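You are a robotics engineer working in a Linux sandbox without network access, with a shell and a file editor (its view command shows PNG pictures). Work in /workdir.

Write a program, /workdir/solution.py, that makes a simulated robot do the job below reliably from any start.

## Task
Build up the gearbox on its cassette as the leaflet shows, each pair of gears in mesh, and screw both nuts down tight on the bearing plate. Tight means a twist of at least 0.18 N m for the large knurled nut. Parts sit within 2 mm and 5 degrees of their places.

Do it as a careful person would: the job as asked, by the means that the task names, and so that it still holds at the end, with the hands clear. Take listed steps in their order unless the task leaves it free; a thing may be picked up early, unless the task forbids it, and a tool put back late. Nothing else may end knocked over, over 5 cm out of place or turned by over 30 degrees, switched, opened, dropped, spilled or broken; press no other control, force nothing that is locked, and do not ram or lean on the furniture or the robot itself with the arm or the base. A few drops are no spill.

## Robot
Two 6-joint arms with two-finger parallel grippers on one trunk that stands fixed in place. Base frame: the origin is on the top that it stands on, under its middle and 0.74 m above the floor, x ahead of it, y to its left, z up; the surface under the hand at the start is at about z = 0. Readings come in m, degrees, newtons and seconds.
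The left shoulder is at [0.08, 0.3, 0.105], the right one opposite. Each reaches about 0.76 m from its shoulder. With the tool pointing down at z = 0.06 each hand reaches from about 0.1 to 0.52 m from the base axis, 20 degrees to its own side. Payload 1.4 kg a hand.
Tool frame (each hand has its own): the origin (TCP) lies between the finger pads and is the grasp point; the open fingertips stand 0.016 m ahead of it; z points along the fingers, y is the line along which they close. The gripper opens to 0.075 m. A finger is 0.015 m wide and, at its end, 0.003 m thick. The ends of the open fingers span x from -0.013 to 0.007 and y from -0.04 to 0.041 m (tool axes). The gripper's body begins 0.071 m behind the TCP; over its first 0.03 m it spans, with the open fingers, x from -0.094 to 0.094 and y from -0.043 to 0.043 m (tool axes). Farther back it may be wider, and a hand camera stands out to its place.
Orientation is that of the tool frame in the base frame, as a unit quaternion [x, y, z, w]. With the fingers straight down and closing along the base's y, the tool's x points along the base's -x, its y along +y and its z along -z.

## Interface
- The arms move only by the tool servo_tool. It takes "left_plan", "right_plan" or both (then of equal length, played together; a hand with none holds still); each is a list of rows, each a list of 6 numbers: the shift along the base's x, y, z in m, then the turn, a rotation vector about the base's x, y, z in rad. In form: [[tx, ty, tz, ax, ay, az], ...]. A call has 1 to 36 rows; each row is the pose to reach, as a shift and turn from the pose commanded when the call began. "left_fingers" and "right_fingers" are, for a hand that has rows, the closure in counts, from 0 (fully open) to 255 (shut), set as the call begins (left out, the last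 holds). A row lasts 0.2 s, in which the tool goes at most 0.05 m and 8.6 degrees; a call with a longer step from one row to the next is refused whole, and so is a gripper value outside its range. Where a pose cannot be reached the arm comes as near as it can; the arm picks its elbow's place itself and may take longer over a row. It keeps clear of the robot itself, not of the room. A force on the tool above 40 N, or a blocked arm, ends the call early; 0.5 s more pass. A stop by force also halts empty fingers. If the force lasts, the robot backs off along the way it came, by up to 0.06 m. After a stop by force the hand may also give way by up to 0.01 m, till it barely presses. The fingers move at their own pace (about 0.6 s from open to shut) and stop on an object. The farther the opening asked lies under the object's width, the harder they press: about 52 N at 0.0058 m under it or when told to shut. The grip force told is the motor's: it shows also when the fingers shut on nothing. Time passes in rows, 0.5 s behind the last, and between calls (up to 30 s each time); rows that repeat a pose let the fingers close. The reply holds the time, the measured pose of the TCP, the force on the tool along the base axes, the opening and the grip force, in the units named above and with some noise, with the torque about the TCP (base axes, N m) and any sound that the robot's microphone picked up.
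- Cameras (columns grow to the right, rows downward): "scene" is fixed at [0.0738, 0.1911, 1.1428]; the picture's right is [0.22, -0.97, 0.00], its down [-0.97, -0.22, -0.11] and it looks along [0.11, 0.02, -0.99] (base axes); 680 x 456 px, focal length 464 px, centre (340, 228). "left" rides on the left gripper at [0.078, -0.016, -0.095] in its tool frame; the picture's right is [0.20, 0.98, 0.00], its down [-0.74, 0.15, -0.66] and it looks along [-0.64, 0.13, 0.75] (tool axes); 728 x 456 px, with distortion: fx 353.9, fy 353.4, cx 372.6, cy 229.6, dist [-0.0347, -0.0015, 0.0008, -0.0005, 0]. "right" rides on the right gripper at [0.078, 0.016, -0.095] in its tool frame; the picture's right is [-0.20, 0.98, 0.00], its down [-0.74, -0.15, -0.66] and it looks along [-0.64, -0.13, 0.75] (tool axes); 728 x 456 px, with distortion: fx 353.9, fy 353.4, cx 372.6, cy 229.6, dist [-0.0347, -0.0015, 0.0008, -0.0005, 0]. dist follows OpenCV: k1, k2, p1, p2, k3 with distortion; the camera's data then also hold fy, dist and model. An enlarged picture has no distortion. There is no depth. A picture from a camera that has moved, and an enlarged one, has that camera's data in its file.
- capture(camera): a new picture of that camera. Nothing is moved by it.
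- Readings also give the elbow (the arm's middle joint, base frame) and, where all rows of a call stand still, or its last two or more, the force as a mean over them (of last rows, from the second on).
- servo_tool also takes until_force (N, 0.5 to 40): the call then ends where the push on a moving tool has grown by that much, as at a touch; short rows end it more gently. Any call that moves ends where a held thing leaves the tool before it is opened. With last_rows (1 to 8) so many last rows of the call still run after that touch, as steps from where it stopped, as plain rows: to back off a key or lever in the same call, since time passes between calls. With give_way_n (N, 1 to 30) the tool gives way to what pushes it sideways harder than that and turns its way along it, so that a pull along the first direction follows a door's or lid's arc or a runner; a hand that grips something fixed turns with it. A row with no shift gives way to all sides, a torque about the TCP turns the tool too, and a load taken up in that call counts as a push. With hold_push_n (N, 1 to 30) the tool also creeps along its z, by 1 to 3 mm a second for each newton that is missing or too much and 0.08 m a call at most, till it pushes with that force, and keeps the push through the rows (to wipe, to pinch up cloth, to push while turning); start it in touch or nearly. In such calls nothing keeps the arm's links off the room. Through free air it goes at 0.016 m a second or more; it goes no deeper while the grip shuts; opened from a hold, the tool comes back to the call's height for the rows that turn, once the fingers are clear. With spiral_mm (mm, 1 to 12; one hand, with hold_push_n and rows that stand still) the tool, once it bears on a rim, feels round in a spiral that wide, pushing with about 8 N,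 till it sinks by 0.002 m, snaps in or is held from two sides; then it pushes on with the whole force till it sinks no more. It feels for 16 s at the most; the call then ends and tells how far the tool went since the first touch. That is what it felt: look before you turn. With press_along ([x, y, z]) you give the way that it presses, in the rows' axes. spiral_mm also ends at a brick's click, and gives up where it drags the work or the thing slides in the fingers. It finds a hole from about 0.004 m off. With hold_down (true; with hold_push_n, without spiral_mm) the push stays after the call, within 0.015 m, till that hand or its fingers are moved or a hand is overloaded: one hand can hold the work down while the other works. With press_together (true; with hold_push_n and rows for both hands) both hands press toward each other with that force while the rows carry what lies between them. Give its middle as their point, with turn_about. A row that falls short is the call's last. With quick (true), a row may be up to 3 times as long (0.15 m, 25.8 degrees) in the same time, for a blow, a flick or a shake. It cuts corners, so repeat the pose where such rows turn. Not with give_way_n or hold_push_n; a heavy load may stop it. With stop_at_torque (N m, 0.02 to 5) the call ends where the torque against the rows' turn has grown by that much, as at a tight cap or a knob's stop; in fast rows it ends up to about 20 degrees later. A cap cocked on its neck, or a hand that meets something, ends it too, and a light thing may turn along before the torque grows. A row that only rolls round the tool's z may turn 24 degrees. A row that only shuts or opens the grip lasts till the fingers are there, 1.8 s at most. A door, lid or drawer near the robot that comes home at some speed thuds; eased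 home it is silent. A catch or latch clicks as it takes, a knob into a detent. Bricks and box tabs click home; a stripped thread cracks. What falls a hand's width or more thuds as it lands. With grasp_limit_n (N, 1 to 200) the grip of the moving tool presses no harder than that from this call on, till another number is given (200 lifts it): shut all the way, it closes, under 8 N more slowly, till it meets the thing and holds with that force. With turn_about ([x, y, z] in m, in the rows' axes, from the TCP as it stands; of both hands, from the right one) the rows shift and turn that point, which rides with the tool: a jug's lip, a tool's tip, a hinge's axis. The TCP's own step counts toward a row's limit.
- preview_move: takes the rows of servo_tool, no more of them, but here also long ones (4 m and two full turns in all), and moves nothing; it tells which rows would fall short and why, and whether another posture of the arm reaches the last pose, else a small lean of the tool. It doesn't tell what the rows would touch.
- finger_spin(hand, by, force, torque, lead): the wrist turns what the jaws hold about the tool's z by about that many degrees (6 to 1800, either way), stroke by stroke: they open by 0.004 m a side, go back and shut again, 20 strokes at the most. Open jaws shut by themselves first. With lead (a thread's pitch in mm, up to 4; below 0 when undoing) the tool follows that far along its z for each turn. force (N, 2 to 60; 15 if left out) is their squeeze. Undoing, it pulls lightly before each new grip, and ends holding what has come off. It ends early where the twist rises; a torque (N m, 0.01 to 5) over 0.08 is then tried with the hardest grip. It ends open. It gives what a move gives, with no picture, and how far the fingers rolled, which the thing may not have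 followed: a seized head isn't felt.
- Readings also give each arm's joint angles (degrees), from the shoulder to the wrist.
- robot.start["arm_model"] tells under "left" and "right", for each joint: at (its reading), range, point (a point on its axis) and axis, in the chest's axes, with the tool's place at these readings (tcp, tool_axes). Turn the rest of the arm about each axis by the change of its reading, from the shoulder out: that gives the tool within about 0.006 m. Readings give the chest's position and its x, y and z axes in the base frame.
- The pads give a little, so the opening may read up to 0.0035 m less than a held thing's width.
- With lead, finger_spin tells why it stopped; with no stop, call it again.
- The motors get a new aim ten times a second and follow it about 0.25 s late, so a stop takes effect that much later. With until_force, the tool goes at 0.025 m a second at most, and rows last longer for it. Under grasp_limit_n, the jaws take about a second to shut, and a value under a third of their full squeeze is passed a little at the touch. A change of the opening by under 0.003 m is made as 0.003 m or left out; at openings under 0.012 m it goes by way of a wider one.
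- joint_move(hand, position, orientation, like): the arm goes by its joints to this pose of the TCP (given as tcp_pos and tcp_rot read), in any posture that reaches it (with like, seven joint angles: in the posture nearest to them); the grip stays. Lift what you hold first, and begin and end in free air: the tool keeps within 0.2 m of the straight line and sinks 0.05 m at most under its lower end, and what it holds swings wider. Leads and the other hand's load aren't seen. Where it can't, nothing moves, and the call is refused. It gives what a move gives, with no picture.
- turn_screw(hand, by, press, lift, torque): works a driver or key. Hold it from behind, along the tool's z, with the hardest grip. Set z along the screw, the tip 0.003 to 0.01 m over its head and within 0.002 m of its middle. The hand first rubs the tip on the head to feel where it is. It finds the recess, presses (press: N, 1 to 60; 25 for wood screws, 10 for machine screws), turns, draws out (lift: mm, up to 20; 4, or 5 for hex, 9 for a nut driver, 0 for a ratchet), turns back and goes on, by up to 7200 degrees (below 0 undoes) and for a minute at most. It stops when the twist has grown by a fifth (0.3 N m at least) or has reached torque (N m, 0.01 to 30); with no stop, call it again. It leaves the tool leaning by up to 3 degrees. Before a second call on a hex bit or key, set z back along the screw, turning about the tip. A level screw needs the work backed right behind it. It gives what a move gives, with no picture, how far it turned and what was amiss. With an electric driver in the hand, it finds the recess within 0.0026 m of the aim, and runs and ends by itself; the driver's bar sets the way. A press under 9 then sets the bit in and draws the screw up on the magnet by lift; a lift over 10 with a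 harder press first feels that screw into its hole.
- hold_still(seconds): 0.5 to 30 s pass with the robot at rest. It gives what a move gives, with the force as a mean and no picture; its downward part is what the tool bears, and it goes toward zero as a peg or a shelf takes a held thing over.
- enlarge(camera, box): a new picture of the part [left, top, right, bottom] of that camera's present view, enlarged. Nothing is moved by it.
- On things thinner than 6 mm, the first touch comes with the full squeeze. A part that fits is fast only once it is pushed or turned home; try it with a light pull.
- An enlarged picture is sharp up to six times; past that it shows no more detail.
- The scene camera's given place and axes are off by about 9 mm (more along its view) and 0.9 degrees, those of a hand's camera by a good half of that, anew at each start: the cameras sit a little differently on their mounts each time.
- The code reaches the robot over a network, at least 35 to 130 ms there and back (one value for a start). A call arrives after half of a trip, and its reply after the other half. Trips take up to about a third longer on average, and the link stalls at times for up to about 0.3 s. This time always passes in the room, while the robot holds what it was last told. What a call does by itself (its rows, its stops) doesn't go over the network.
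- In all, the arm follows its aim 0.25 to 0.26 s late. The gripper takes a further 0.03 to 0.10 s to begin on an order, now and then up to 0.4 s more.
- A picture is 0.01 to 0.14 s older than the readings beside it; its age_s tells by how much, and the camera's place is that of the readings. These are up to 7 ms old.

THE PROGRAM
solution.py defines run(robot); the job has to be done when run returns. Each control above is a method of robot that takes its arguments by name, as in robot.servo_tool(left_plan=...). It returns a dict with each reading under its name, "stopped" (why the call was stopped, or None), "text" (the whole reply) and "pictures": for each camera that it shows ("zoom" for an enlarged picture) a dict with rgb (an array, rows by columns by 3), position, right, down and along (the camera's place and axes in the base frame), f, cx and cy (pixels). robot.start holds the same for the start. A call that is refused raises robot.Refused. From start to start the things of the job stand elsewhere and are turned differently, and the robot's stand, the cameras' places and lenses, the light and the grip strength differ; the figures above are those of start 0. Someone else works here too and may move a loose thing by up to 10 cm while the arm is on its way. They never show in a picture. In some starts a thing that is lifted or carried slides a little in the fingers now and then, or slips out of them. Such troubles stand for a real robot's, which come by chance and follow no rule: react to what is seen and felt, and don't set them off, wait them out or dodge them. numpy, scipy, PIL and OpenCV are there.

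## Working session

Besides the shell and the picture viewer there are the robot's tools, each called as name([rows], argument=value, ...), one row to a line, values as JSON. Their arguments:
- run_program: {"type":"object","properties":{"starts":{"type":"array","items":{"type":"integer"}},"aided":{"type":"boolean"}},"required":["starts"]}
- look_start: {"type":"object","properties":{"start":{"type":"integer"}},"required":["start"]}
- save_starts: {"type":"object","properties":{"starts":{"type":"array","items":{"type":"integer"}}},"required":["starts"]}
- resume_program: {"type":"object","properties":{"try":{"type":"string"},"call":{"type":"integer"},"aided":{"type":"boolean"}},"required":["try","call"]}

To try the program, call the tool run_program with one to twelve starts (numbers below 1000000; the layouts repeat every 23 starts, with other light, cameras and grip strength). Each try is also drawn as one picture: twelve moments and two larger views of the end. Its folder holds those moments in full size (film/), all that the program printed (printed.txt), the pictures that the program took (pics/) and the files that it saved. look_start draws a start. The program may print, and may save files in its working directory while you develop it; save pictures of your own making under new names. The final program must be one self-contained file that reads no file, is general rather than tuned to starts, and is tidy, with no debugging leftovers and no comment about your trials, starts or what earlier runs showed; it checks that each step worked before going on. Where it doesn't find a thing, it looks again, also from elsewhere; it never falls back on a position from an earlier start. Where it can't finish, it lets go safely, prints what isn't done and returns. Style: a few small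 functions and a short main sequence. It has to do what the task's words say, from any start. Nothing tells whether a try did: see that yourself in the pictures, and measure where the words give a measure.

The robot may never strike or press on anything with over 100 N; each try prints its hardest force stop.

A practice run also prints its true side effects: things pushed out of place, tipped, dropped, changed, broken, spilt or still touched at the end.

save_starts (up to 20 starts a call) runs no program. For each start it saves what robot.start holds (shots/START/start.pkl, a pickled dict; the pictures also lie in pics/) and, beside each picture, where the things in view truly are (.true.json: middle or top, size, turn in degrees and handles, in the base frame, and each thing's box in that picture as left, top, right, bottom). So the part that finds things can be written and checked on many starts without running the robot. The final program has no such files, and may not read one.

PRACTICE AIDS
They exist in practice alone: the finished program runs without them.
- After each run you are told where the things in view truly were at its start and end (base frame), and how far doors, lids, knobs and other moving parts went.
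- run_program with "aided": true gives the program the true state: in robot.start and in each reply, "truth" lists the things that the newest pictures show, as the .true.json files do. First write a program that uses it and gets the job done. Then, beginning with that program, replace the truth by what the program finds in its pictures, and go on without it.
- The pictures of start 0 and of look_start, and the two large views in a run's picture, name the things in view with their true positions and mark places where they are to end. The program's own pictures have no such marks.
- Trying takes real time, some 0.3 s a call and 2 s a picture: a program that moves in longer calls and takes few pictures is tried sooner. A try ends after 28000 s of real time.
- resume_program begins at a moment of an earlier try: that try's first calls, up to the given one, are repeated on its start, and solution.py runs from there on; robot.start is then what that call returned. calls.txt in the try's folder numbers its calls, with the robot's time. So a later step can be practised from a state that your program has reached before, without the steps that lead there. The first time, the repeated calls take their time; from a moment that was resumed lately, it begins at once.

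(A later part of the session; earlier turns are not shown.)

```bash
cd /workdir && cat src/g_find.py
```

```text
from f_bench import *


# ---------------------------------------------------------------- finding the parts

def find_leaflet(bench, pictures):
    guesses = [bench.cassette @ flat(0, .22, 0, yaw * DEG) @ LEANING for yaw in range(-6, 7, 2)]
    W = slide(pictures, LEAFLET, guesses, lattice((.04, .14, 0), .004), .004)
    W, _, score = fit(pictures, LEAFLET, W, [.01, .01, .001, .003, .01, .03], (5, 3.5, 2.5, 2))
    log('leaflet', score, W[:3, 3])  # DEV
    bench.furniture.append((LEAFLET, W) if score > .5 else (BACKDROP, guesses[3] @ flat(1.2, 0)))


def blobs(bench, picture):
    """What stands out from the table and is not known yet, as rectangles on it: (pose, length and breadth)."""
    for shape, W in bench.solids() + [(STAND, np.eye(4))]:
        for piece in shape.pieces():
            picture.blank(apply(W, piece), 11)
    strong = (norm(np.dstack(picture.slopes(1)), axis=2) > .2) & (picture.free > 0)
    strong = cv2.morphologyEx(strong.astype(np.uint8), cv2.MORPH_CLOSE, np.ones((3, 3)))
    for patch in cv2.findContours(strong, cv2.RETR_EXTERNAL, cv2.CHAIN_APPROX_NONE)[0]:
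        (x, y), sides, angle = cv2.minAreaRect(picture.on_plane(patch[:, 0], .01)[:, :2].astype(np.float32))
        if min(sides) > .015 and max(sides) < .3 and -.05 < x < .65 and abs(y - bench.cassette[1, 3]) < .55:
            yield flat(x, y, 0, (angle + 90 * (sides[1] > sides[0])) * DEG), np.sort(sides)[::-1]


def coloured(picture, shape, W):
    """Whether the shape's marks have their colours in the picture."""
    pixels = picture.rgb[picture.free > 0][::20] + 1.
    wood = pixels[(pixels[:, 0] > pixels[:, 1]) & (pixels[:, 1] > 1.1 * pixels[:, 2])]
    for P, colour in shape.marks:
        P = apply(W, P[~shape.hides(P, (inv(W) @ picture.pose)[:3, 3])])
        if not len(P):
            continue
        if not len(wood) or not picture.sees(P).any():
            return False
        seen = sample(picture.rgb, picture.pixels(P[picture.sees(P)])[None])[0] + 1.
        r, g, b = np.log(np.median(seen, 0) / np.median(wood, 0))
        if (abs(np.subtract([r - g, b - g, g], COLOUR[colour])) > [.42, .65, .75]).any():
            return False
    return True


def facing(picture, shape, W):
    """Whether a part shows enough of its face; seen edge on, a disc looks like any two lines."""
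    ray = picture.pose[:3, 3] - W[:3, 3]
    return shape.size()[2] > .1 or abs(W[:3, 2] @ ray) > .4 * norm(ray)


def plausible(bench, picture, shape, W):
    """Whether a find is well in view and has the right colours; tumbled parts are not sought among other people's things."""
    in_view = len(picture.edges(shape, W)[0]) > .6 * len(picture.edges(shape, W, all_over=True)[0])
    foreign = bench.surveyed and not upright(W) and W[1, 3] > max(bench.span) + .04
    return in_view and not foreign and facing(picture, shape, W) and coloured(picture, shape, W)


def locate(picture, shape, guesses, moves, step):
    """The likeliest pose of a loose thing among the shifted guesses, and a score from 0 to 1 for it."""
    W = slide([picture], shape, guesses, moves, step)
    turns = [0] if len(free_yaws(shape, W)) > 2 else np.arange(-6, 7, 2) * DEG
    if len(turns) > 1:
        W = slide([picture], shape, [nudge(W, [0, 0, 0, 0, 0, turn]) for turn in turns], lattice((.007, .007, 0), .001))
    doubt = .0001 if W[2, 2] < -.99 else .003  # a bare underside tells little about its height
    W, _, score = fit([picture], shape, W, [.005, .005, doubt, .005, .005, max(turns) + 1e-5], (7, 5, 3.5, 2.5, 1.7, 1.2, 1.2))
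    return W, score


def identify(bench, picture, kinds, rectangle, sides):
    """The things that a picture shows in a rectangle on the table; kinds gives the shapes with their rests."""
    options, found = [], []
    for shape, rests in kinds.items():
        for rest in rests:
            size = np.sort(np.ptp(apply(rest, shape.hull()), axis=0)[:2])[::-1]
            if (sides > .6 * size).all():
                turns, step = ([0], .0015) if len(free_yaws(shape, rest)) > 2 else (np.arange(0, 360, 10) * DEG, .003)
                moves = lattice((*(sides - size).clip(0) / 2 + .009, 0), max(step, sides.prod() ** .5 / 100))
                guesses = [spun(rectangle, turn) @ rest for turn in turns]
                options.append((shape, *locate(picture, shape, guesses, moves @ rectangle[:3, :3].T, step)))
    log('  options', [(NAMES(s), round(tilt_of(W) / DEG), round(float(c), 2)) for s, W, c in sorted(options, key=lambda o: -o[2])[:4]], picture.n)  # DEV
    for shape, W, score in sorted(options, key=lambda option: -option[2]):
        if score > .55 and plausible(bench, picture, shape, W) and not any(clash((shape, W), thing) for thing in found):
            found.append((shape, W))
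            log('  identified', NAMES(shape), round(score, 2), W[:3, 3] * 1e3, round(W[2, 2], 2))  # DEV
    return found


def notice(bench, arm, thorough=False):
    """Take a closer look at all unknown things in the hand's view; if thorough, also at what parts may stand on."""
    view, kinds = arm.look(), {shape: shape.rests[:1] for shape in [part.shape for part in bench.loose] + [BLOCK]}
    kinds.update({part.shape: part.shape.rests for part in bench.loose
                  if part.pose is None and (bench.surveyed or 'shaft' in part.name)})
    holders = [(CASSETTE, bench.cassette)] + [thing for thing in bench.furniture if thing[0] is BLOCK]
    holders = [(W, shape.size()[:2] + .02) for shape, W in holders if thorough and view.sees(W[None, :3, 3])[0]]
    for rectangle, sides in [*blobs(bench, view), *holders]:
        picture = arm.look(rectangle[:3, 3] + [0, 0, .02], sides[0] + .04, [(bench.assembly, bench.cassette)])
        for shape, W in identify(bench, picture, kinds, rectangle, sides):
            if not clash((shape, W), (bench.assembly, bench.cassette)):
                bench.record(shape, W)


def look_at(arm, shape, W, screens=(), margin=.03):
    return arm.look(apply(W, shape.middle()), shape.size().max() + margin, screens)


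def sight_assembly(bench, arm):
    """Where the assembly is as this hand sees it from here."""
    picture = arm.look(screens=[(arm.load[0].shape, arm.tool() @ arm.load[1])] if arm.load else [])
    W, _, score = fit([picture], bench.assembly, bench.cassette, [.003] * 3 + [.005] * 3, (10, 7, 5, 3.5, 2.5, 1.7, 1.2, 1.2))
    log('assembly', round(score, 2), mmdeg(delta(W, bench.cassette))); show('assembly', picture, (bench.assembly, W))  # DEV
    return W if score > .35 else bench.cassette


def check_seat(bench, arm, part):
    """Look whether a part is on the assembly; gives how far above its place it is, or None."""
    cassette = sight_assembly(bench, arm)
    goal = cassette @ part.place
    picture = look_at(arm, part.shape, goal, [(bench.assembly, cassette)])
    W = slide([picture], part.shape, [goal], lattice((0, 0, .006), .0005) + [0, 0, .005], .0005)
    W, _, score = fit([picture], part.shape, W, [.0005, .0005, .003, .015, .015, .005])
    log('seat', part.name, round(score, 2), mmdeg(delta(W, goal))); show('seat', picture, (part.shape, W))  # DEV
    if score > .4:
        part.pose = bench.cassette @ inv(cassette) @ W
        return delta(W, goal)[2]


def tumbles(picture, shape, point):
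    """All the ways in which a part with its middle at this point can show its face."""
    step, middle = (6 if shape.size().max() > .1 else 30) * DEG, shape.middle()
    turns = [rot([0, 0, yaw]) @ rot([0, tilt, 0]) for tilt in np.arange(0, tilt_of(shape.rests[-1]) + .4, np.pi / 8)
             for yaw in np.arange(0, 2 * np.pi if np.sin(tilt) > .1 or len(shape.boxes) else step, step)]
    return [W for W in (pose(R, point - R @ middle) for R in turns) if facing(picture, shape, W)]


def locate_aslant(picture, shape, point):
    """The likeliest pose of a part near this point, however it is tilted, and a score from 0 to 1 for it."""
    poses, moves = tumbles(picture, shape, point), lattice((.012, .012, 0), .0015)
    scores = line_up([picture], shape, poses, moves, .0015)
    guesses = [flat(*moves[scores[i].argmax()]) @ poses[i] for i in np.argsort(-scores.max(1))[:8]]
    fits = [fit([picture], shape, W, [.015] * 3 + [.2] * 3, (10, 7, 5, 3.5, 2.5, 1.7, 1.2, 1.2)) for W in guesses]
    W, _, score = max(fits, key=lambda found: found[2])
    return W, score


def supported(bench, shape, W):
    """Whether a part at W would rest on something, without being sunk in it or in the place of another part."""
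    hull = apply(W, shape.hull())
    free = gaps(np.c_[hull, np.zeros(len(hull))], bench.solids() + [(TABLE, np.eye(4))])
    taken = any(clash((shape, W), (part.shape, part.pose)) for part in bench.parts if part.pose is not None)
    return hull[:, 2].min() > -.006 and free.min() < .007 and np.mean((free == 0) & (hull[:, 2] > 0)) < .4 and not taken


def rummage(bench, arm, part, centre):
    """Look round a point for a lost part that lies on something or leans against it."""
    shape, picture, moves = part.shape, arm.look(centre, .26), lattice((.11, .13, 0), .003)
    for u in np.vstack([picture.edges(*thing)[1] for thing in bench.solids()]).astype(int):
        cv2.circle(picture.free, u.tolist(), 5, 0, -1)
    heights = [.015] + [part.place[2, 3] + .01] * int(part.place[2, 3] > .04)
    poses = [W for z in heights for W in tumbles(picture, shape, np.r_[centre[:2], z])]
    scores = line_up([picture], shape, poses, moves, .003)
    for _ in range(6 if poses else 0):
        i, j = divmod(scores.argmax(), len(moves))
        point = apply(poses[i], shape.middle()) + moves[j]
        scores[:, norm(moves - moves[j], axis=1) < .012] = -1
        picture = arm.look(point, shape.size().max() + .04)
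        W, score = locate_aslant(picture, shape, point)
        log('  rummage %.2f tilt %d' % (score, tilt_of(W) / DEG), apply(W, shape.middle()) * 1e3, supported(bench, shape, W), picture.n); score > .5 and show('rummage', picture, (shape, W))  # DEV
        if score > .6 and supported(bench, shape, W) and plausible(bench, picture, shape, W):
            part.pose = W
            return


def look_about(bench, arm, part, near):
    """Look for a lost part in its place, then round the point where it was lost and round the cassette."""
    view, middle = arm.look(), bench.cassette[:3, 3]
    if view.sees(middle[None])[0]:
        check_seat(bench, arm, part)
    for centre in [near, middle] if norm(near - middle) > .06 else [middle]:
        if part.pose is None and view.sees(centre[None])[0]:
            rummage(bench, arm, part, centre)


def search(bench, wanted, near=None):
    """Look over the table, first near a given point, till the wanted parts are found."""
    y = bench.cassette[1, 3]
    cells = table_cells(0, .56, y - .48, y + .48)
    interest = np.ones(len(cells)) if near is None else 1 / (1 + (norm((cells - near)[:, :2], axis=1) / .08) ** 3)
    for count, arm in enumerate([bench.arms[0]] * 12 + [bench.arms[1]] * 4 + [bench.arms[0]] * 6):
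        if all(part.pose is not None for part in wanted):
            return
        calibrate(bench, arm)
        postures, views = outlooks(bench, arm, cells, DICE.choice(cells, 500, p=interest / interest.sum()))
        interest *= 1 - .85 * views[visit(bench, arm, postures, views @ interest)]
        log('view', count, arm.q / DEG)  # DEV
        notice(bench, arm, thorough=count > 3)
        if near is not None and wanted[0].pose is None and count < 12:
            look_about(bench, arm, wanted[0], near * [1, 1, 0])
```

```bash
cd /workdir && cat src/c_parts.py
```

```text
from b_vision import *


# ---------------------------------------------------------------- the things of the job (mm)
# The cassette's frame lies on the table between the seats, with x toward the green post.

SEAT = {'input': -23, 'output': 23}
POSTS, POST_TOP, STUD_TOP, PITCH = (-66, 74), 107, 126.5, 1.25
BASE_TOP, SEAT_FLOOR, BAR_TOP, SHAFT_FOOT, SHAFT_TOP = 9, 18, 23.5, 8.7, 118

# Colours as logarithms against the table's: red over green, blue over green, brightness.
COLOUR = dict(white=(-.15, .28, .3), yellow=(0, -.85, .35), red=(.85, .23, -.65), blue=(-.55, .9, -.25),
              green=(-1, -.25, .1), orange=(.55, 0, -.35), brass=(0, -.4, 0), dark=(0, .1, -.9), wood=(0, -.05, -.1))


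CASSETTE = Shape(
    rods=[rod for x in POSTS for rod in ((x, 0, 8.9, BAR_TOP, POST_TOP), (x, 0, 3.85, POST_TOP, 125))],
    boxes=[(-92, 100, -50, 50, 2.4, BASE_TOP), (-79, 87, -26, 26, BASE_TOP, BAR_TOP)],
    rings=[(x, 0, r, z) for x in POSTS for r, z in ((8.9, BAR_TOP), (8.9, POST_TOP), (2.9, STUD_TOP))]
    + [(x, 0, 17.2, BAR_TOP) for x in SEAT.values()] + [(x, y, 7.2, 9.5) for x in (-80, 88) for y in (-39, 39)],
    paths=[outline(-92, 100, -50, 50, 2.4), outline(-80.3, 88.3, -27.2, 27.2, BASE_TOP),
           outline(-79, 87, -26, 26, BAR_TOP)],
    step=1.6)
BEARING = Shape(
    rods=[(0, 0, 16, 0, 9.6)], rings=[(0, 0, 15.9, 9.5)] + [(0, 0, r, z) for r in (13.27, 8.5, 5.9) for z in (0, 10)],
    step=.7, marks=[((0, 0, 11, z), 'orange') for z in (0, 10)], tilts=[90])
INPUT_SHAFT = Shape(
    rods=[(0, 0, 5.9, 1.5, 19), (0, 0, 11.1, 31, 40.5), (0, 0, 7.4, 40.5, 96.3), (0, 0, 5.9, 96.3, 107.5)],
    cores=[(0, 0, 15, 19, 29)],
    rings=[(0, 0, r, z) for r, z in ((5.9, 1.5), (11.1, 35), (11.1, 40.5), (7.4, 40.5), (7.4, 96.3), (5.9, 97.8), (4.4, 109))],
    marks=[((0, 0, 7.4, 70), 'dark'), ((0, 0, 11.1, 38), 'white')], tilts=[96.7], slender=True)
OUTPUT_SHAFT = Shape(
    rods=[(0, 0, 10.7, 19, 22), (0, 0, 8.4, 22, 96.4), (0, 0, 5.9, 96.4, 107.5)], cores=[(0, 0, 5.9, 0, 19)],
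    rings=[(0, 0, r, z) for r, z in ((10.7, 19), (10.7, 22), (8.4, 22), (8.4, 96.4), (5.9, 97.8), (4.4, 109))],
    marks=[((0, 0, 8.4, 70), 'wood')], tilts=[91.8], slender=True)
PLATE = Shape(
    boxes=[(-80, 88, -20, 20, 0, 12)],
    rings=[(x, 0, r, 12) for x in SEAT.values() for r in (6.1, 9.4)] + [(x, 0, 4.3, 12) for x in POSTS],
    paths=[outline(-80, 88, -20, 20, 12)] + [[(x, -20, 12), (x, 20, 12)] for x in (44, 56)],
    marks=[((50, 0, 4, 12), 'green')])
NUT = Shape(
    rods=[(0, 0, 11.7, 2, 15)], cores=[(0, 0, 13, 0, 2)],
    rings=[(0, 0, 11.7, 15), (0, 0, 4.5, 15), (0, 0, 13, 0), (0, 0, 4.5, 0)],
    step=.7, marks=[((0, 0, 8, z), 'brass') for z in (0, 15)], tilts=[96, 180])
BLOCK = Shape(boxes=[(-52, 52, -22, 22, 0, 24)], paths=[outline(-52, 52, -22, 22, z) for z in (0, 24)],
              marks=[((0, 0, 10, 24), 'wood')])
LEAFLET = Shape(boxes=[(-220, 220, 0, 10, 0, 330)], step=4,
                paths=[[(-210, 0, 250), (-210, 0, 0), (210, 0, 0), (210, 0, 250)]])
LEANING = pose(rot([-.62, 0, 0]))  # as a leaflet stands
STAND = Shape(cores=[(0, 0, 50, 0, 1200)] + [(60, y, *size) for y in (-300, 300) for size in ((40, 0, 60), (70, 60, 140))],
              boxes=[(20, 96, y - 102, y + 102, 0, 20) for y in (-300, 300)])
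TABLE = Shape(boxes=[(-2000, 2000, -2000, 2000, -500, 0)])


def gear_shape(teeth, hub, bore, colour):
    return Shape(rods=[(0, 0, hub, 9, 18.6)], cores=[(0, 0, teeth + 2, 0, 9)], step=.7,
                 rings=[(0, 0, teeth - 2.5, 9), (0, 0, hub, 18.5), (0, 0, bore, 19), (0, 0, teeth - 3, 0), (0, 0, bore + .4, 0)],
                 marks=[((0, 0, hub - 2.5, 19), colour)], tilts=[90, 180])


class Part:
    """A part: its shape, how wide and how low the fingers take it, and its place on the cassette."""

    def __init__(self, name, shape, width, tip, x, z, entry):
        self.name, self.shape, self.width, self.tip = name, shape, width * MM, tip * MM
        self.grips = [(self.width, self.tip), (shape.size()[0], .0045) if 'gear' in name else (self.width, .55 * shape.size()[2])]
        self.place = flat(x * MM, 0, z * MM)
        self.short = max(0, BAR_TOP + .5 - z - tip) * MM  # the fingertips stop it this far above its place
        self.entry = (entry - z) * MM - self.short  # and this far above that it first meets the assembly
        self.pose, self.tumbled, self.set_downs = None, False, 0

    def choose_grip(self):
        """A short part that has tumbled is taken half way up; a gear then by its teeth instead of its hub."""
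        self.tumbled = not (upright(self.pose) or self.shape.slender)
        self.width, self.tip = self.grips[self.tumbled]

    def opening(self):
        """Narrow for a gear, so that its disc stops fingers that come too low."""
        return self.width + (.01 if 'gear' in self.name else .018)


def parts_in_order():
    parts = [Part('bearing', BEARING, 32, 4.5, x, SEAT_FLOOR, BAR_TOP) for x in SEAT.values()]
    parts += [Part('input shaft', INPUT_SHAFT, 15, 76, SEAT['input'], SHAFT_FOOT, 28),
              Part('output shaft', OUTPUT_SHAFT, 17, 76, SEAT['output'], SHAFT_FOOT, 28)]
    for colour, pinion, z in (('white', 13, 30.5), ('yellow', 17, 49.5), ('red', 21, 68.5), ('blue', 24, 87.5)):
        parts.append(Part(colour + ' output gear', gear_shape(46 - pinion, 14.2, 8.95, colour), 28.4, 11,
                          SEAT['output'], z, SHAFT_TOP))
        if colour != 'white':
            parts.append(Part(colour + ' input gear', gear_shape(pinion, 12.65, 7.95, colour), 25.3, 11,
                              SEAT['input'], z, SHAFT_TOP))
    parts.append(Part('plate', PLATE, 40, 2.5, 0, POST_TOP, STUD_TOP))
    return parts + [Part('nut', NUT, 23.4, 4, x, POST_TOP + 12, STUD_TOP) for x in POSTS]
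```

```bash
cd /workdir && cat src/h_work.py
```

```text
from g_find import *


# ---------------------------------------------------------------- choosing the next carry

def place_of(bench, part):
    stop = Stop(part, raised(bench.cassette @ part.place, part.short), placed=True)
    if part.shape is NUT:
        plan_stroke(bench.arms[0], part, stop, bench.obstacles(bench.arms[0], part))
    return stop


def whereabouts(bench, part):
    return Stop(part, part.pose, taking=True, placed=norm(delta(part.pose, bench.cassette @ part.place)[:2]) < .008)


def roomy(bench, part, W, margin):
    hull = apply(W, part.shape.hull())
    return gaps(np.c_[hull, np.full(len(hull), margin)], bench.solids(part) + [(STAND, np.eye(4))]).min() > 0


def free_spots(bench, part):
    """Random poses on the table, well clear of everything, at which the part may be put down."""
    spots = DICE.uniform([.12, min(bench.span), 0], [.42, max(bench.span), 2 * np.pi], (400, 3))
    rest = min(part.shape.rests, key=lambda rest: abs(tilt_of(rest) - tilt_of(part.pose)))
    return (W for W in (flat(x, y, 0, yaw) @ rest for x, y, yaw in spots) if roomy(bench, part, W, .025))


def righted(bench, part, W):
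    """Stops for a tumbled part from which it tips upright; a nut that is upside down is first laid on its side."""
    rest, (x, y, _) = part.shape.lying(30 * DEG), apply(W, part.shape.middle())
    if tilt_of(W) > 135 * DEG:
        rest = part.shape.rests[1] if part.shape is NUT else raised(part.shape.lying(66 * DEG), .072 - part.width / 2)
    outward = np.arctan2(y - .3 * bench.arms[0].side, x - .06)
    poses = [flat(x, y, 0, outward + yaw * DEG) @ rest for yaw in range(0, 360, 60)]
    return [Stop(part, V) for V in poses if roomy(bench, part, flat(x, y), .015)]


def choose(bench, part):
    """The next carry: (arm, grasp, the part's yaw, stop). It leads on toward the part's place, or to a new grasp."""
    def onward(start):
        stops = righted(bench, part, start.pose) if part.tumbled else [place]
        return cheapest([(np.inf,) + (None,) * 4] + [(*plan_carry(main, part, start, stop, things), main, stop) for stop in stops])

    part.choose_grip()
    main, start, place = bench.arms[0], whereabouts(bench, part), place_of(bench, part)
    things = bench.obstacles(main, part)
    least = plan_carry(main, part, place, place, things)[0] / 2 if upright(part.pose) else 0
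    best, toll = onward(start), 2 * part.set_downs ** 2
    for arm in bench.arms:
        toll += 20 if 'shaft' in part.name and upright(part.pose) else 3
        if best[0] <= least + toll + 1 or plan_carry(arm, part, start, start, bench.obstacles(arm, part))[1] is None:
            continue
        calibrate(bench, arm)
        for count, W in enumerate(free_spots(bench, part)):
            if best[0] < least + toll + 1 + count / 15 or count > 60:
                break
            spot = Stop(part, W)
            cost, G, yaw = plan_carry(arm, part, start, spot, bench.obstacles(arm, part))
            if cost + toll < best[0]:
                best = cheapest([best, (cost + toll + onward(Stop(part, W, taking=True))[0], G, yaw, arm, spot)])
    cost, G, yaw, arm, stop = best
    if G is None:
        part.pose = None
        raise Setback('no grasp was found')
    log('choose', part.name, arm.name, 'cost %.1f lean %.0f' % (cost, np.arccos(-G[2, 2]) / DEG), 'placed' if stop.placed else stop.pose[:2, 3])  # DEV
    return arm, G, yaw, stop


# ---------------------------------------------------------------- taking and carrying

def holding(arm):
    return arm.width > .006


def grip(arm, part):
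    """Shut the fingers on a part; if their opening is not its width, let go again."""
    arm.wait(5, 0)
    if abs(arm.width - part.width + .001) > .004:
        arm.wait(3, max(part.opening(), arm.width + RELEASE_BY))
        raise Setback('the fingers have missed their grip')


def in_hand(arm):
    """Look how the part sits in the fingers."""
    if not holding(arm):
        raise Setback('the part is not in the fingers')
    (part, H), T = arm.load, arm.tool()
    picture, long = look_at(arm, part.shape, T @ H), part.shape.size().max() > .1
    guesses = [T @ pose(rot([0, pivot * DEG, 0])) @ H for pivot in (range(-16, 17, 2) if long else [0])]
    slid = slide([picture], part.shape, guesses, lattice((.01, 0, .01), .001) @ T[:3, :3].T)
    spread = np.kron(np.eye(2), T[:3, :3]) * [.002, .0007, .002, .015, .04, .02 if part.shape is PLATE else .001]
    W, _, score = max((fit([picture], part.shape, guess, spread @ spread.T) for guess in (T @ H, slid)),
                      key=lambda found: found[2] - 10 * norm(delta(found[0], T @ H)[:3]))
    log('in hand', round(score, 2), mmdeg(delta(inv(T) @ W, H))); show('hand ' + part.name, picture, (part.shape, W))  # DEV
    if score > .35:
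        arm.load = part, inv(T) @ W


def take(bench, arm, part, G, yaw):
    """Go over the part, look at it and round it again, grasp it and lift it."""
    stop = whereabouts(bench, part)
    bench.travel(arm, arm.joints(raised(spun(stop.pose, yaw) @ G, stop.lift)), stop.opening)
    picture = look_at(arm, part.shape, part.pose, bench.solids(part), .05)
    W, score = locate(picture, part.shape, [part.pose], lattice((.015, .015, 0), .001), .001)
    log('found', round(score, 2), mmdeg(delta(W, part.pose))); show('take ' + part.name, picture, (part.shape, W))  # DEV
    part.pose = W if score > (.45 if upright(W) else .33) else None
    notice(bench, arm)
    if part.pose is not W:
        raise Setback('the part is not where it was')
    stop.pose, stop.yaws, T = W, [yaw], spun(W, yaw) @ G
    if best_yaw(arm, part, stop, G, bench.obstacles(arm, part))[1] is None:
        raise Setback('the part needs another grasp')
    try:
        arm.go(raised(T, stop.lift))
        arm.settle(T, (.01, .004))
        grip(arm, part)
        arm.load = part, inv(G)
    finally:
        arm.go(raised(T, stop.lift))
    in_hand(arm)


def hover(bench, arm, stop):
    """Carry the held part over a stop; gives its pose there, turned as suits the arm."""
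    for _ in range(4):
        part, H = arm.load
        _, yaw = best_yaw(arm, part, stop, inv(H), bench.obstacles(arm))
        if yaw is None:
            break
        bench.travel(arm, arm.joints(raised(spun(stop.pose, yaw), stop.lift) @ inv(H)))
        in_hand(arm)
        if norm(delta(arm.load[1], H) * [1, 1, 1, .05, .05, .05]) < .005:
            return spun(stop.pose, yaw)
    raise Setback('the part sits badly in the fingers')


def release(arm):
    part, _ = arm.load
    arm.relax()
    arm.wait(3, part.width + RELEASE_BY)
    arm.load = None


def set_down(bench, arm, stop):
    W = hover(bench, arm, stop)
    part, H = arm.load
    try:
        arm.settle(raised(W, part.entry * stop.placed + .002) @ inv(H))
        arm.go(raised(W, -.004) @ inv(H), .003)
        release(arm)
        part.pose, part.set_downs = W if upright(part.pose) else None, part.set_downs + 1
    finally:
        arm.go(raised(W, stop.lift) @ inv(H))


# ---------------------------------------------------------------- fitting

TIGHT = .18 + .12  # N m: the twist asked for, and what the wrist's friction adds to its reading
# Heights over a gear's place and twists that work its teeth in between those of its mate.
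MESH = [(.006, 0), (.004, 0), (.002, .5), (0, 1), (-.001, 1), (-.002, .5), (-.003, 0), (-.004, -.5), (-.005, -1), (-.005, -1), (-.006, -.5),
        (-.007, 0), (-.008, .5), (-.008, .5), (-.008, -.2), (-.008, 0)]


def move_load(arm, poses, **options):
    """Lead the held part through poses; gives the height at which it has come to rest."""
    _, H = arm.load
    if arm.follow([W @ inv(H) for W in poses], **options) and not holding(arm):
        raise Setback('the part has left the fingers')
    return (arm.tool() @ H)[2, 3]


def stir(arm, W, limit):
    """Lead the held part round W in widening circles; tells whether it has sunk below the height limit."""
    for radius in np.arange(1.5, 6) * MM:
        log('stir', radius, round((arm.tool() @ arm.load[1])[2, 3] - limit, 4))  # DEV
        if move_load(arm, [flat(*shift) @ W for shift in circle(0, 0, radius, 0, 10)] + [W]) < limit:
            return True
    return False


def lower(arm, goal):
    """Let the held part down to goal, stirring where it sticks and twisting a gear into mesh; tells if it got there."""
    part, H = arm.load
    here, gear = part.entry, 'gear' in part.name
    overlap = max(0, part.tip - apply(inv(H), FINGER[2] * MM)[2]) if part.short else 0
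    for h in [*np.arange(part.entry - .008, .009, -.017), .009 if gear else -.005]:
        way = line(raised(goal, here), raised(goal, h), .003)
        here, limit = h, goal[2, 3] + max(h + .005, .0025 + overlap)
        if (move_load(arm, way) > limit or part.short) and not stir(arm, way[-1], limit):
            return False
    for side in (1, -1, 1) * gear:
        left = move_load(arm, [spun(raised(goal, h), side * twist * MESH_TWIST) for h, twist in MESH]) - goal[2, 3]
        log('mesh', round(left, 4))  # DEV
        if left < .0035:
            return True
    return not gear


def turn(arm, W, G, yaw, **options):
    """Turn the hand about the axis of a nut at W, till it has the grasp G of it at that yaw."""
    now = (yaw_of(inv(W) @ arm.tool() @ inv(G)) - 1) % (-2 * np.pi) + 1
    return arm.follow([spun(W, a) @ G for a in np.linspace(now, yaw, int(abs(yaw - now) / .12) + 2)], **options)


def catch_thread(arm, goal, angle):
    """Set the held nut on its stud and give it a first stroke; tells whether it then resists a light pull."""
    nut, H = arm.load
    pressed = raised(goal, nut.entry - .004)
    move_load(arm, line(raised(goal, nut.entry), pressed, .002))
    turn(arm, pressed, inv(H), angle, stop_at_torque=.25)
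    T = arm.tool()
    arm.follow([raised(T, h) for h in (0, .002, .004, .006)])
    caught = (arm.tool() - T)[2, 3] < .003 and holding(arm)
    log('pull', round((T @ H - goal)[2, 3], 4), round((arm.tool() - T)[2, 3], 4))  # DEV
    if caught:
        arm.relax()
        arm.wait(3, nut.width + REGRIP_BY)
    turn(arm, raised(goal, nut.entry + .004 * (not caught)), inv(H), 0)
    return caught


def insert(bench, arm, stop):
    """Put the held part on the assembly, let go and lift the hand."""
    part, _ = arm.load
    for _ in range(3):
        W = hover(bench, arm, stop)
        goal, G = sight_assembly(bench, arm) @ inv(bench.cassette) @ W, inv(arm.load[1])
        try:
            arm.settle(raised(goal, part.entry + .002) @ G)
            if catch_thread(arm, goal, *stop.swing) if part.shape is NUT else lower(arm, goal):
                return release(arm)
        finally:
            arm.follow(line(arm.tool(), raised(goal, stop.lift) @ G, .008) + [raised(goal, stop.lift) @ G] * 2)
    raise Setback('the part does not go in')


def tighten(arm, axis):
    """Twist the held nut on as hard as the fingers can, and let go; tells whether the wrist felt it to be tight."""
    T, twists = arm.tool(), []
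    for angle in np.arange(2, 21, 2) * DEG:
        arm.follow([spun(axis, -angle) @ inv(axis) @ T] * 2)
        twists.append(abs(arm.reply[arm.name + '_torque'][2]))
    log('tighten', twists)  # DEV
    arm.relax()
    return np.mean(sorted(twists)[-4:]) > TIGHT


def screw(bench, arm, nut):
    """Run a nut that sits on its stud down, stroke by stroke; tells whether it has become tight."""
    stop = place_of(bench, nut)
    (angle,), G = stop.swing, grasp(nut, *stop.leans, *stop.yaws)
    bench.travel(arm, arm.joints(raised(stop.pose, stop.lift) @ G), nut.width + REGRIP_BY)
    goal, height = sight_assembly(bench, arm) @ nut.place, np.clip((nut.pose - stop.pose)[2, 3], 0, nut.entry)
    step = PITCH * MM * -angle / (2 * np.pi)
    try:
        arm.settle(raised(goal, height) @ G, (.012, .005))
        for _ in range(int(1.3 * nut.entry / step)):
            grip(arm, nut)
            log('stroke', round(height, 4), mmdeg(delta(arm.tool(), raised(goal, height) @ G)))  # DEV
            tight = turn(arm, raised(goal, height), G, angle, stop_at_torque=.25) and tighten(arm, goal)
            height = max(0, height - step)
            arm.wait(3, nut.width + REGRIP_BY)
            turn(arm, raised(goal, height), G, 0)
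            if tight:
                return True
        return False
    finally:
        arm.wait(3, nut.width + REGRIP_BY)
        arm.follow(line(arm.tool(), raised(goal, stop.lift) @ G, .008) + [raised(goal, stop.lift) @ G] * 2)


# ---------------------------------------------------------------- the job

def recover(bench):
    """After a setback: put a held part back where it was taken from, or note that it is lost."""
    arm = bench.busy
    if arm and arm.load:
        part, _ = arm.load
        arm.wait()
        if holding(arm):
            set_down(bench, arm, whereabouts(bench, part))
        else:
            arm.load, part.pose = None, None


def advance(bench, part):
    """One carry of a part; tells whether it then is in its place."""
    if part.pose is None:
        search(bench, [part], bench.busy.tool()[:3, 3])
    if part.pose is None:
        raise Setback('the part was not found')
    if part.shape is NUT and whereabouts(bench, part).placed:
        arm = bench.arms[0]
        fast = screw(bench, arm, part)
    else:
        arm, G, yaw, stop = choose(bench, part)
        take(bench, arm, part, G, yaw)
        if not stop.placed:
            set_down(bench, arm, stop)
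            return False
        insert(bench, arm, stop)
        fast = part.shape is not NUT
    part.pose = None
    height = check_seat(bench, arm, part)
    return fast and height is not None and height < .003


def insist(bench, what, step, *things):
    """Repeat a step till it tells of success, getting over setbacks on the way."""
    checkpoint(bench, what)  # DEV
    for arm in bench.arms:
        arm.mishaps = []
    for _ in range(10):
        try:
            recover(bench)
            if step(bench, *things):
                return
        except (Setback, bench.arms[0].robot.Refused) as why:
            print('%s: %s; trying again' % (what, why))
            log('SETBACK', why)  # DEV
            for arm in bench.arms:
                arm.mishaps.append(arm.q)
    raise Setback('%s: too many tries' % what)


def survey(bench):
    """Find the cassette, calibrate the nearer arm on it, and look for the leaflet and all parts."""
    if bench.cassette is None:
        find_cassette(bench)
    pictures = calibrate(bench, bench.arms[0])
    if not bench.furniture:
        find_leaflet(bench, pictures)
    search(bench, bench.loose)
    bench.surveyed = True
    return True


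def clear_hands(bench):
    bench.park()
    return True


def run(robot):
    robot = Counted(robot)  # DEV
    if robot.start['t'] > 1: return resumed(robot)  # DEV
    bench = Bench(robot)
    try:
        for arm in bench.arms:
            wake(arm)
        insist(bench, 'survey', survey)
        for part in list(bench.loose):
            insist(bench, part.name, advance, part)
            bench.add(part)
    except (Setback, robot.Refused) as why:
        print('Stopped at %s. Not done: %s.' % (why, ', '.join(part.name for part in bench.loose)))
    try:
        insist(bench, 'parking', clear_hands)
    except Setback as why:
        print('Stopped at %s.' % why)
    checkpoint(bench, 'END')  # DEV
```

```bash
cd /workdir && cat src/a_geom.py src/b_vision.py
```

```text
from itertools import takewhile

import cv2
import numpy as np
from numpy.linalg import inv, norm
from scipy.optimize import least_squares
from scipy.spatial.transform import Rotation

MM, DEG = 1e-3, np.pi / 180


# ---------------------------------------------------------------- poses

def rot(v):
    return cv2.Rodrigues(np.array(v, float))[0]


def rotvec(R):
    return Rotation.from_matrix(R).as_rotvec()


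def pose(R=np.eye(3), p=(0, 0, 0)):
    T = np.eye(4)
    T[:3, :3], T[:3, 3] = R, p
    return T


def flat(x, y, z=0, yaw=0):
    return pose(rot([0, 0, yaw]), (x, y, z))


def apply(T, P):
    return P @ T[:3, :3].T + T[:3, 3]


def delta(A, B):
    """Shift and turn that lead from pose B to pose A."""
    return np.r_[A[:3, 3] - B[:3, 3], rotvec(A[:3, :3] @ B[:3, :3].T)]


def nudge(T, d):
    return pose(rot(d[3:]) @ T[:3, :3], T[:3, 3] + d[:3])


def raised(T, h):
    return flat(0, 0, h) @ T


def yaw_of(T):
    return np.arctan2(T[1, 0], T[0, 0])


def tilt_of(T):
    return np.arccos(np.clip(T[2, 2], -1, 1))


def upright(T):
    return tilt_of(T) < 25 * DEG


def line(A, B, step=.02, turn=.1):
    d = delta(B, A)
    n = int(np.ceil(max(norm(d[:3]) / step, norm(d[3:]) / turn, 1)))
    return [nudge(A, d * i / n) for i in range(1, n + 1)]


# ---------------------------------------------------------------- kinematics
# Joints: base yaw, shoulder, elbow, wrist pitch, wrist tilt, roll.

UPPER, FORE, WRIST, CRANK = .264, .2522, .074, 13.75 * DEG
TCP = np.array([.044, 0, .1663])
LOW = np.array([-140, -88, 28, -88, -88, -118]) * DEG
HIGH = np.array([140, 118, 175, 88, 88, 118]) * DEG


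def forward(side, q):
    elbow, pitch = q[1] + q[2] - CRANK, q[1] + q[2] + q[3]
    r = .02 + UPPER * np.sin(q[1]) + FORE * np.sin(elbow) + WRIST * np.sin(pitch)
    z = .105 + UPPER * np.cos(q[1]) + FORE * np.cos(elbow) + WRIST * np.cos(pitch)
    R = rot([0, 0, q[0]]) @ rot([0, pitch, 0]) @ rot([q[4], 0, 0]) @ rot([0, 0, q[5]])
    return pose(R, R @ TCP + [.06 + r * np.cos(q[0]), .3 * side + r * np.sin(q[0]), z])


def inverse(side, T):
    """Joint angles for a tool pose; out of reach they break the elbow's limit."""
    w = T[:3, 3] - T[:3, :3] @ TCP - [.06, .3 * side, .105]
    yaw = np.arctan2(w[1], w[0])
    M = rot([0, 0, -yaw]) @ T[:3, :3]
    pitch = np.arctan2(M[0, 2], M[2, 2]) % (2 * np.pi)
    r, z = np.hypot(w[0], w[1]) - .02 - WRIST * np.sin(pitch), w[2] - WRIST * np.cos(pitch)
    bend = np.arccos(np.clip((r * r + z * z - UPPER ** 2 - FORE ** 2) / (2 * UPPER * FORE), -1, 1))
    shoulder = np.arctan2(r, z) - np.arctan2(FORE * np.sin(bend), UPPER + FORE * np.cos(bend))
    return np.array([yaw, shoulder, bend + CRANK, pitch - shoulder - bend - CRANK,
                     -np.arcsin(M[1, 2]), np.arctan2(M[1, 0], M[1, 1])])


def slack(q):
    """The angle that is left to the nearest joint limit."""
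    return min((q - LOW).min(), (HIGH - q).min())


def weight_torques(q):
    """Rough torque of the arm's own weight on each joint, N m."""
    pitch = q[1] + q[2] + q[3]
    hand = .05 * np.cos(q[4]) * np.sin(pitch) + WRIST * np.sin(pitch)
    fore = 13 * hand + 22 * FORE * np.sin(q[1] + q[2] - CRANK)
    return np.array([0, fore + 34 * UPPER * np.sin(q[1]), fore, 13 * hand, .65 * np.cos(pitch) * -np.sin(q[4]), 0])
from a_geom import *


# ---------------------------------------------------------------- shapes

def outline(x0, x1, y0, y1, z):
    return [(x0, y0, z), (x1, y0, z), (x1, y1, z), (x0, y1, z), (x0, y0, z)]


def circle(x, y, r, z, count):
    a = np.arange(count) * 2 * np.pi / count
    return np.c_[x + r * np.cos(a), y + r * np.sin(a), z + 0 * a]


class Shape:
    """A thing's solid, its visible edges and its colours, given in mm.

    rods: upright cylinders (x, y, r, z0, z1); cores: the same, without a sharp outline;
    boxes: (x0, x1, y0, y1, z0, z1); rings: level circles (x, y, r, z); paths: polylines;
    marks: circles, each with its colour; tilts: the angles at which it can lie when it has tumbled;
    slender: from the side it is known by its outline more than by its rings.
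    """

    def __init__(self, rods=(), cores=(), boxes=(), rings=(), paths=(), step=1.2, marks=(), tilts=(), slender=False):
        self.slender = slender
        self.rods = np.reshape(rods, (-1, 5)) * MM
        self.round = np.reshape([*rods, *cores], (-1, 5)) * MM
        self.boxes = np.reshape(boxes, (-1, 6)) * MM
        self.marks = [(circle(*ring, 16) * MM, colour) for ring, colour in marks]
        self.rests = [np.eye(4)] + [self.lying(tilt * DEG) for tilt in tilts]
        points, tangents = [np.zeros((0, 3))], [np.zeros((0, 3))]
        for ring in rings:
            points.append(circle(*ring, int(2 * np.pi * ring[2] / step) + 8))
            tangents.append(np.cross([0, 0, 1], circle(0, 0, 1, 0, len(points[-1]))))
        for path in paths:
            for p, d in zip(path, np.diff(path, axis=0)):
                t = np.linspace(.04, .96, int(norm(d) / step / 1.5) + 2)[:, None]
                points.append(p + t * d)
                tangents.append(0 * t + d / norm(d))
        self.points, self.tangents = np.vstack(points) * MM, np.vstack(tangents)

    def joined(self, other, shift):
        """This shape together with another one that is shifted."""
        both, (x, y, z) = Shape(), shift
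        moves = dict(rods=[x, y, 0, z, z], round=[x, y, 0, z, z], boxes=[x, x, y, y, z, z], points=shift, tangents=0)
        for name, move in moves.items():
            setattr(both, name, np.vstack([getattr(self, name), getattr(other, name) + move]))
        return both

    def edges(self, eye):
        """Edge points and their directions, with the rods' outlines as seen from eye."""
        side_on = self.slender and abs(eye[2] - .05) < .45 * norm(eye[:2])
        points, tangents = ([entries[::8 if side_on else 1]] for entries in (self.points, self.tangents))
        for x, y, r, z0, z1 in self.round if side_on else self.rods:
            toward = np.arctan2(eye[1] - y, eye[0] - x)
            spread = np.arccos(min(1, r / np.hypot(eye[0] - x, eye[1] - y)))
            z = np.arange(z0 + MM, z1 - MM / 2, 2 * MM)
            for a in (toward - spread, toward + spread):
                points.append(np.c_[x + r * np.cos(a) + 0 * z, y + r * np.sin(a) + 0 * z, z])
                tangents.append(np.tile([0, 0, 1.], (len(z), 1)))
        return np.vstack(points), np.vstack(tangents)

    def hides(self, P, eye, grow=-.3 * MM):
        """Which of the points P the solid hides from eye."""
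        d, hidden = eye - P + 1e-9, np.zeros(len(P), bool)
        for x, y, r, z0, z1 in self.round:
            o = P[:, :2] - [x, y]
            a, b = (d[:, :2] ** 2).sum(1), (o * d[:, :2]).sum(1)
            root = np.sqrt(np.maximum(b * b - a * ((o * o).sum(1) - (r + grow) ** 2), 0))
            t = np.sort([(z0 - grow - P[:, 2]) / d[:, 2], (z1 + grow - P[:, 2]) / d[:, 2]], 0)
            hidden |= np.maximum((-b - root) / a, t[0]).clip(0) < np.minimum((root - b) / a, t[1]).clip(None, 1)
        for box in self.boxes:
            t = np.sort([(box[::2] - grow - P) / d, (box[1::2] + grow - P) / d], 0)
            hidden |= t[0].max(1).clip(0) < t[1].min(1).clip(None, 1)
        return hidden

    def distance(self, P):
        """Distance of each point from the solid, zero inside."""
        near = np.full(len(P), np.inf)
        for x, y, r, z0, z1 in self.round:
            side = np.hypot(P[:, 0] - x, P[:, 1] - y) - r
            near = np.minimum(near, np.hypot(side.clip(0), np.maximum(z0 - P[:, 2], P[:, 2] - z1).clip(0)))
        for box in self.boxes:
            near = np.minimum(near, norm(np.maximum(box[::2] - P, P - box[1::2]).clip(0), axis=1))
        return near

    def pieces(self):
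        """Points spread over the surface of each cylinder and box."""
        for x, y, r, z0, z1 in self.round:
            yield np.vstack([circle(x, y, r, z, 12) for z in np.linspace(z0, z1, int((z1 - z0) / .02) + 2)])
        for box in self.boxes:
            axes = [np.linspace(lo, hi, int((hi - lo) / .015) + 2) for lo, hi in box.reshape(3, 2)]
            yield np.stack(np.meshgrid(*axes), -1).reshape(-1, 3)

    def hull(self):
        return np.vstack(list(self.pieces()))

    def middle(self):
        return (self.hull().min(0) + self.hull().max(0)) / 2

    def size(self):
        return np.ptp(self.hull(), axis=0)

    def lying(self, tilt):
        """Its pose when it touches the table at the origin, tilted toward x."""
        R = rot([0, tilt, 0])
        return pose(R, [-R[0] @ self.middle(), 0, -(self.hull() @ R[2]).min()])


FINGER = np.array([(-18, 0, 0), (-6, 0, 16), (5, 0, 16), (5, 2.9, 16), (5.3, 7.6, -11.2), (5.2, 15.6, -30)])
FINGER_BACK = np.array([(-80, 0, -60), (5, 0, -60), (5, 28, -60), (-80, 10, -60)])
PALM = np.array([(x, y, z) for x in (-94, 6) for y in (-48, 48) for z in (-53, -90)])


def both_fingers(points, width):
    return [(points + [0, width / MM / 2, 0]) * [1, side, 1] for side in (1, -1)]


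# ---------------------------------------------------------------- pictures

class Picture:
    """An undistorted picture, the camera's pose, and the things that stand in the view."""

    def __init__(self, data):
        self.rgb, self.f, self.centre = data['rgb'], data['f'], np.array([data['cx'], data['cy']])
        self.pose = pose(np.c_[data['right'], data['down'], data['along']], data['position'])
        self.soft = cv2.GaussianBlur(np.sqrt(self.rgb.astype(np.float32) + 10), (0, 0), 1)
        self.free = np.pad(np.ones(np.subtract(self.rgb.shape[:2], 8), np.uint8), 4)
        self.screens, self.known_slopes = [], {}

    def pixels(self, P):
        X = apply(inv(self.pose), P)
        return self.f * X[..., :2] / X[..., 2:].clip(.005) + self.centre

    def on_plane(self, u, z):
        """The points at height z that the pixels u show."""
        rays = np.c_[(u - self.centre) / self.f, np.ones(len(u))] @ self.pose[:3, :3].T
        return self.pose[:3, 3] + rays * (z - self.pose[2, 3]) / rays[:, 2:].clip(None, -.01)

    def slopes(self, blur):
        if blur not in self.known_slopes:
            soft = cv2.GaussianBlur(self.soft, (0, 0), blur)
            self.known_slopes[blur] = [cv2.Sobel(soft, -1, *axis) / 8 for axis in ((1, 0), (0, 1))]
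        return self.known_slopes[blur]

    def blank(self, P, rim=7):
        """Leave out the part of the picture that the convex hull of P covers."""
        P = P[apply(inv(self.pose), P)[:, 2] > .01]
        if len(P):
            hull = cv2.convexHull(self.pixels(P).astype(np.int32))
            cv2.fillConvexPoly(self.free, hull, 0)
            cv2.polylines(self.free, [hull], True, 0, rim)

    def sees(self, P):
        seen = sample(self.free, self.pixels(P)[None])[0] > 0
        for shape, W in self.screens:
            seen &= ~shape.hides(apply(inv(W), P), (inv(W) @ self.pose)[:3, 3], .5 * MM)
        return seen

    def edges(self, shape, W, all_over=False):
        """A shape's visible edge points at pose W, their pixels and their normals there."""
        eye = (inv(W) @ self.pose)[:3, 3]
        P, D = shape.edges(eye)
        keep = ~shape.hides(P, eye) & (all_over or self.sees(apply(W, P)))
        P, D = apply(W, P[keep]), D[keep] @ W[:3, :3].T
        u = self.pixels(P)
        t = self.pixels(P + 1e-4 * D) - u
        return P, u, t[:, ::-1] * [-1, 1] / (norm(t, axis=1)[:, None] + 1e-12)

    def match(self, u, normal, blur):
        """For each pixel, the way along its normal to the likeliest edge, and how likely that is."""
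        reach = int(2.5 * blur) + 3
        k = np.arange(-reach, reach + 1)
        U, along = u[:, None] + k[:, None] * normal[:, None], 1.5 * normal[:, None, ::-1] * [1, -1]
        colour = sum(sample(self.soft, U + i * along) for i in (-1, 0, 1)) / 3
        g = norm(colour[:, 2:] - colour[:, :-2], axis=2)
        a, b, c = g[:, :-2], g[:, 1:-1], g[:, 2:]
        way = k[2:-2] + ((a - c) / (2 * (a - 2 * b + c) - 1e-9)).clip(-.5, .5)
        weight = ((b >= a) & (b > c)) * b * b / (b * b + .25) * np.exp(-way ** 2 / (2 * blur ** 2))
        best = np.arange(len(u)), weight.argmax(1)
        return way[best], weight[best]


def sample(image, u):
    if not u.size:
        return np.zeros(u.shape[:2] + image.shape[2:])
    u = u.astype(np.float32)
    return cv2.remap(image, u[..., 0], u[..., 1], cv2.INTER_LINEAR)


def fit(pictures, shape, guess, spread, blurs=(5, 3.5, 2.5, 1.7, 1.2, 1.2)):
    """Move a shape till its edges lie on those in the pictures.

    spread tells how far off guess may be (6 figures, or a covariance). Gives the pose,
    the information that the pictures hold on it, and the share of edges that were found.
    """
    prior = inv(spread if np.ndim(spread) == 2 else np.diag(np.square(spread)))
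    W = guess
    for blur in np.repeat(blurs, 2):
        info, pull, weights = np.zeros((6, 6)), np.zeros(6), []
        for picture in pictures:
            P, u, normal = picture.edges(shape, W)
            if len(P) < 10:
                continue
            way, weight = picture.match(u, normal, blur)
            X = apply(inv(picture.pose), P)
            G = np.c_[normal, -(normal * X[:, :2]).sum(1) / X[:, 2]] * picture.f / X[:, 2:] @ picture.pose[:3, :3].T
            J = np.c_[G, np.cross(P - W[:3, 3], G)]
            info += J.T * weight @ J / (10 * blur ** 2)
            pull += J.T * weight @ way / (10 * blur ** 2)
            weights += list(weight)
        W = nudge(W, np.linalg.solve(info + prior, pull - prior @ delta(W, guess)))
    return W, info, sum(weights) / (len(weights) + 10)


def line_up(pictures, shape, poses, moves, step):
    """How well the shape lines up with the pictures' edges at each of the poses, shifted by each of the moves."""
    scores = np.zeros((len(poses), len(moves)))
    for picture in pictures:
        for W, score in zip(poses, scores):
            P, _, normal = picture.edges(shape, W, all_over=True)
            if len(P) < 10:
                continue
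            P, normal = P[::len(P) // 120 + 1], normal[::len(P) // 120 + 1]
            blur = max(1, .7 * step * picture.f / norm(W[:3, 3] - picture.pose[:3, 3]))
            U = picture.pixels(P + moves[:, None])
            gx, gy = (sample(image, U) for image in picture.slopes(round(blur)))
            across = norm(gx * normal[:, :1] + gy * normal[:, 1:], axis=2)
            along = norm(gx * normal[:, 1:] - gy * normal[:, :1], axis=2)
            score += (sample(picture.free, U) * (across - along) / (across + along + .4 / blur)).mean(1)
    return scores


def slide(pictures, shape, poses, moves, step=.001):
    """The pose that lines up best, among the poses shifted by each of the moves."""
    best_pose, best_move = divmod(line_up(pictures, shape, poses, moves, step).argmax(), len(moves))
    return flat(*moves[best_move]) @ poses[best_pose]


def lattice(reach, step):
    """Shifts on a grid; reach gives its half size along x, y and z."""
    axes = [np.arange(-r, r + step / 2, step) for r in reach]
    return np.stack(np.meshgrid(*axes), -1).reshape(-1, 3)
```

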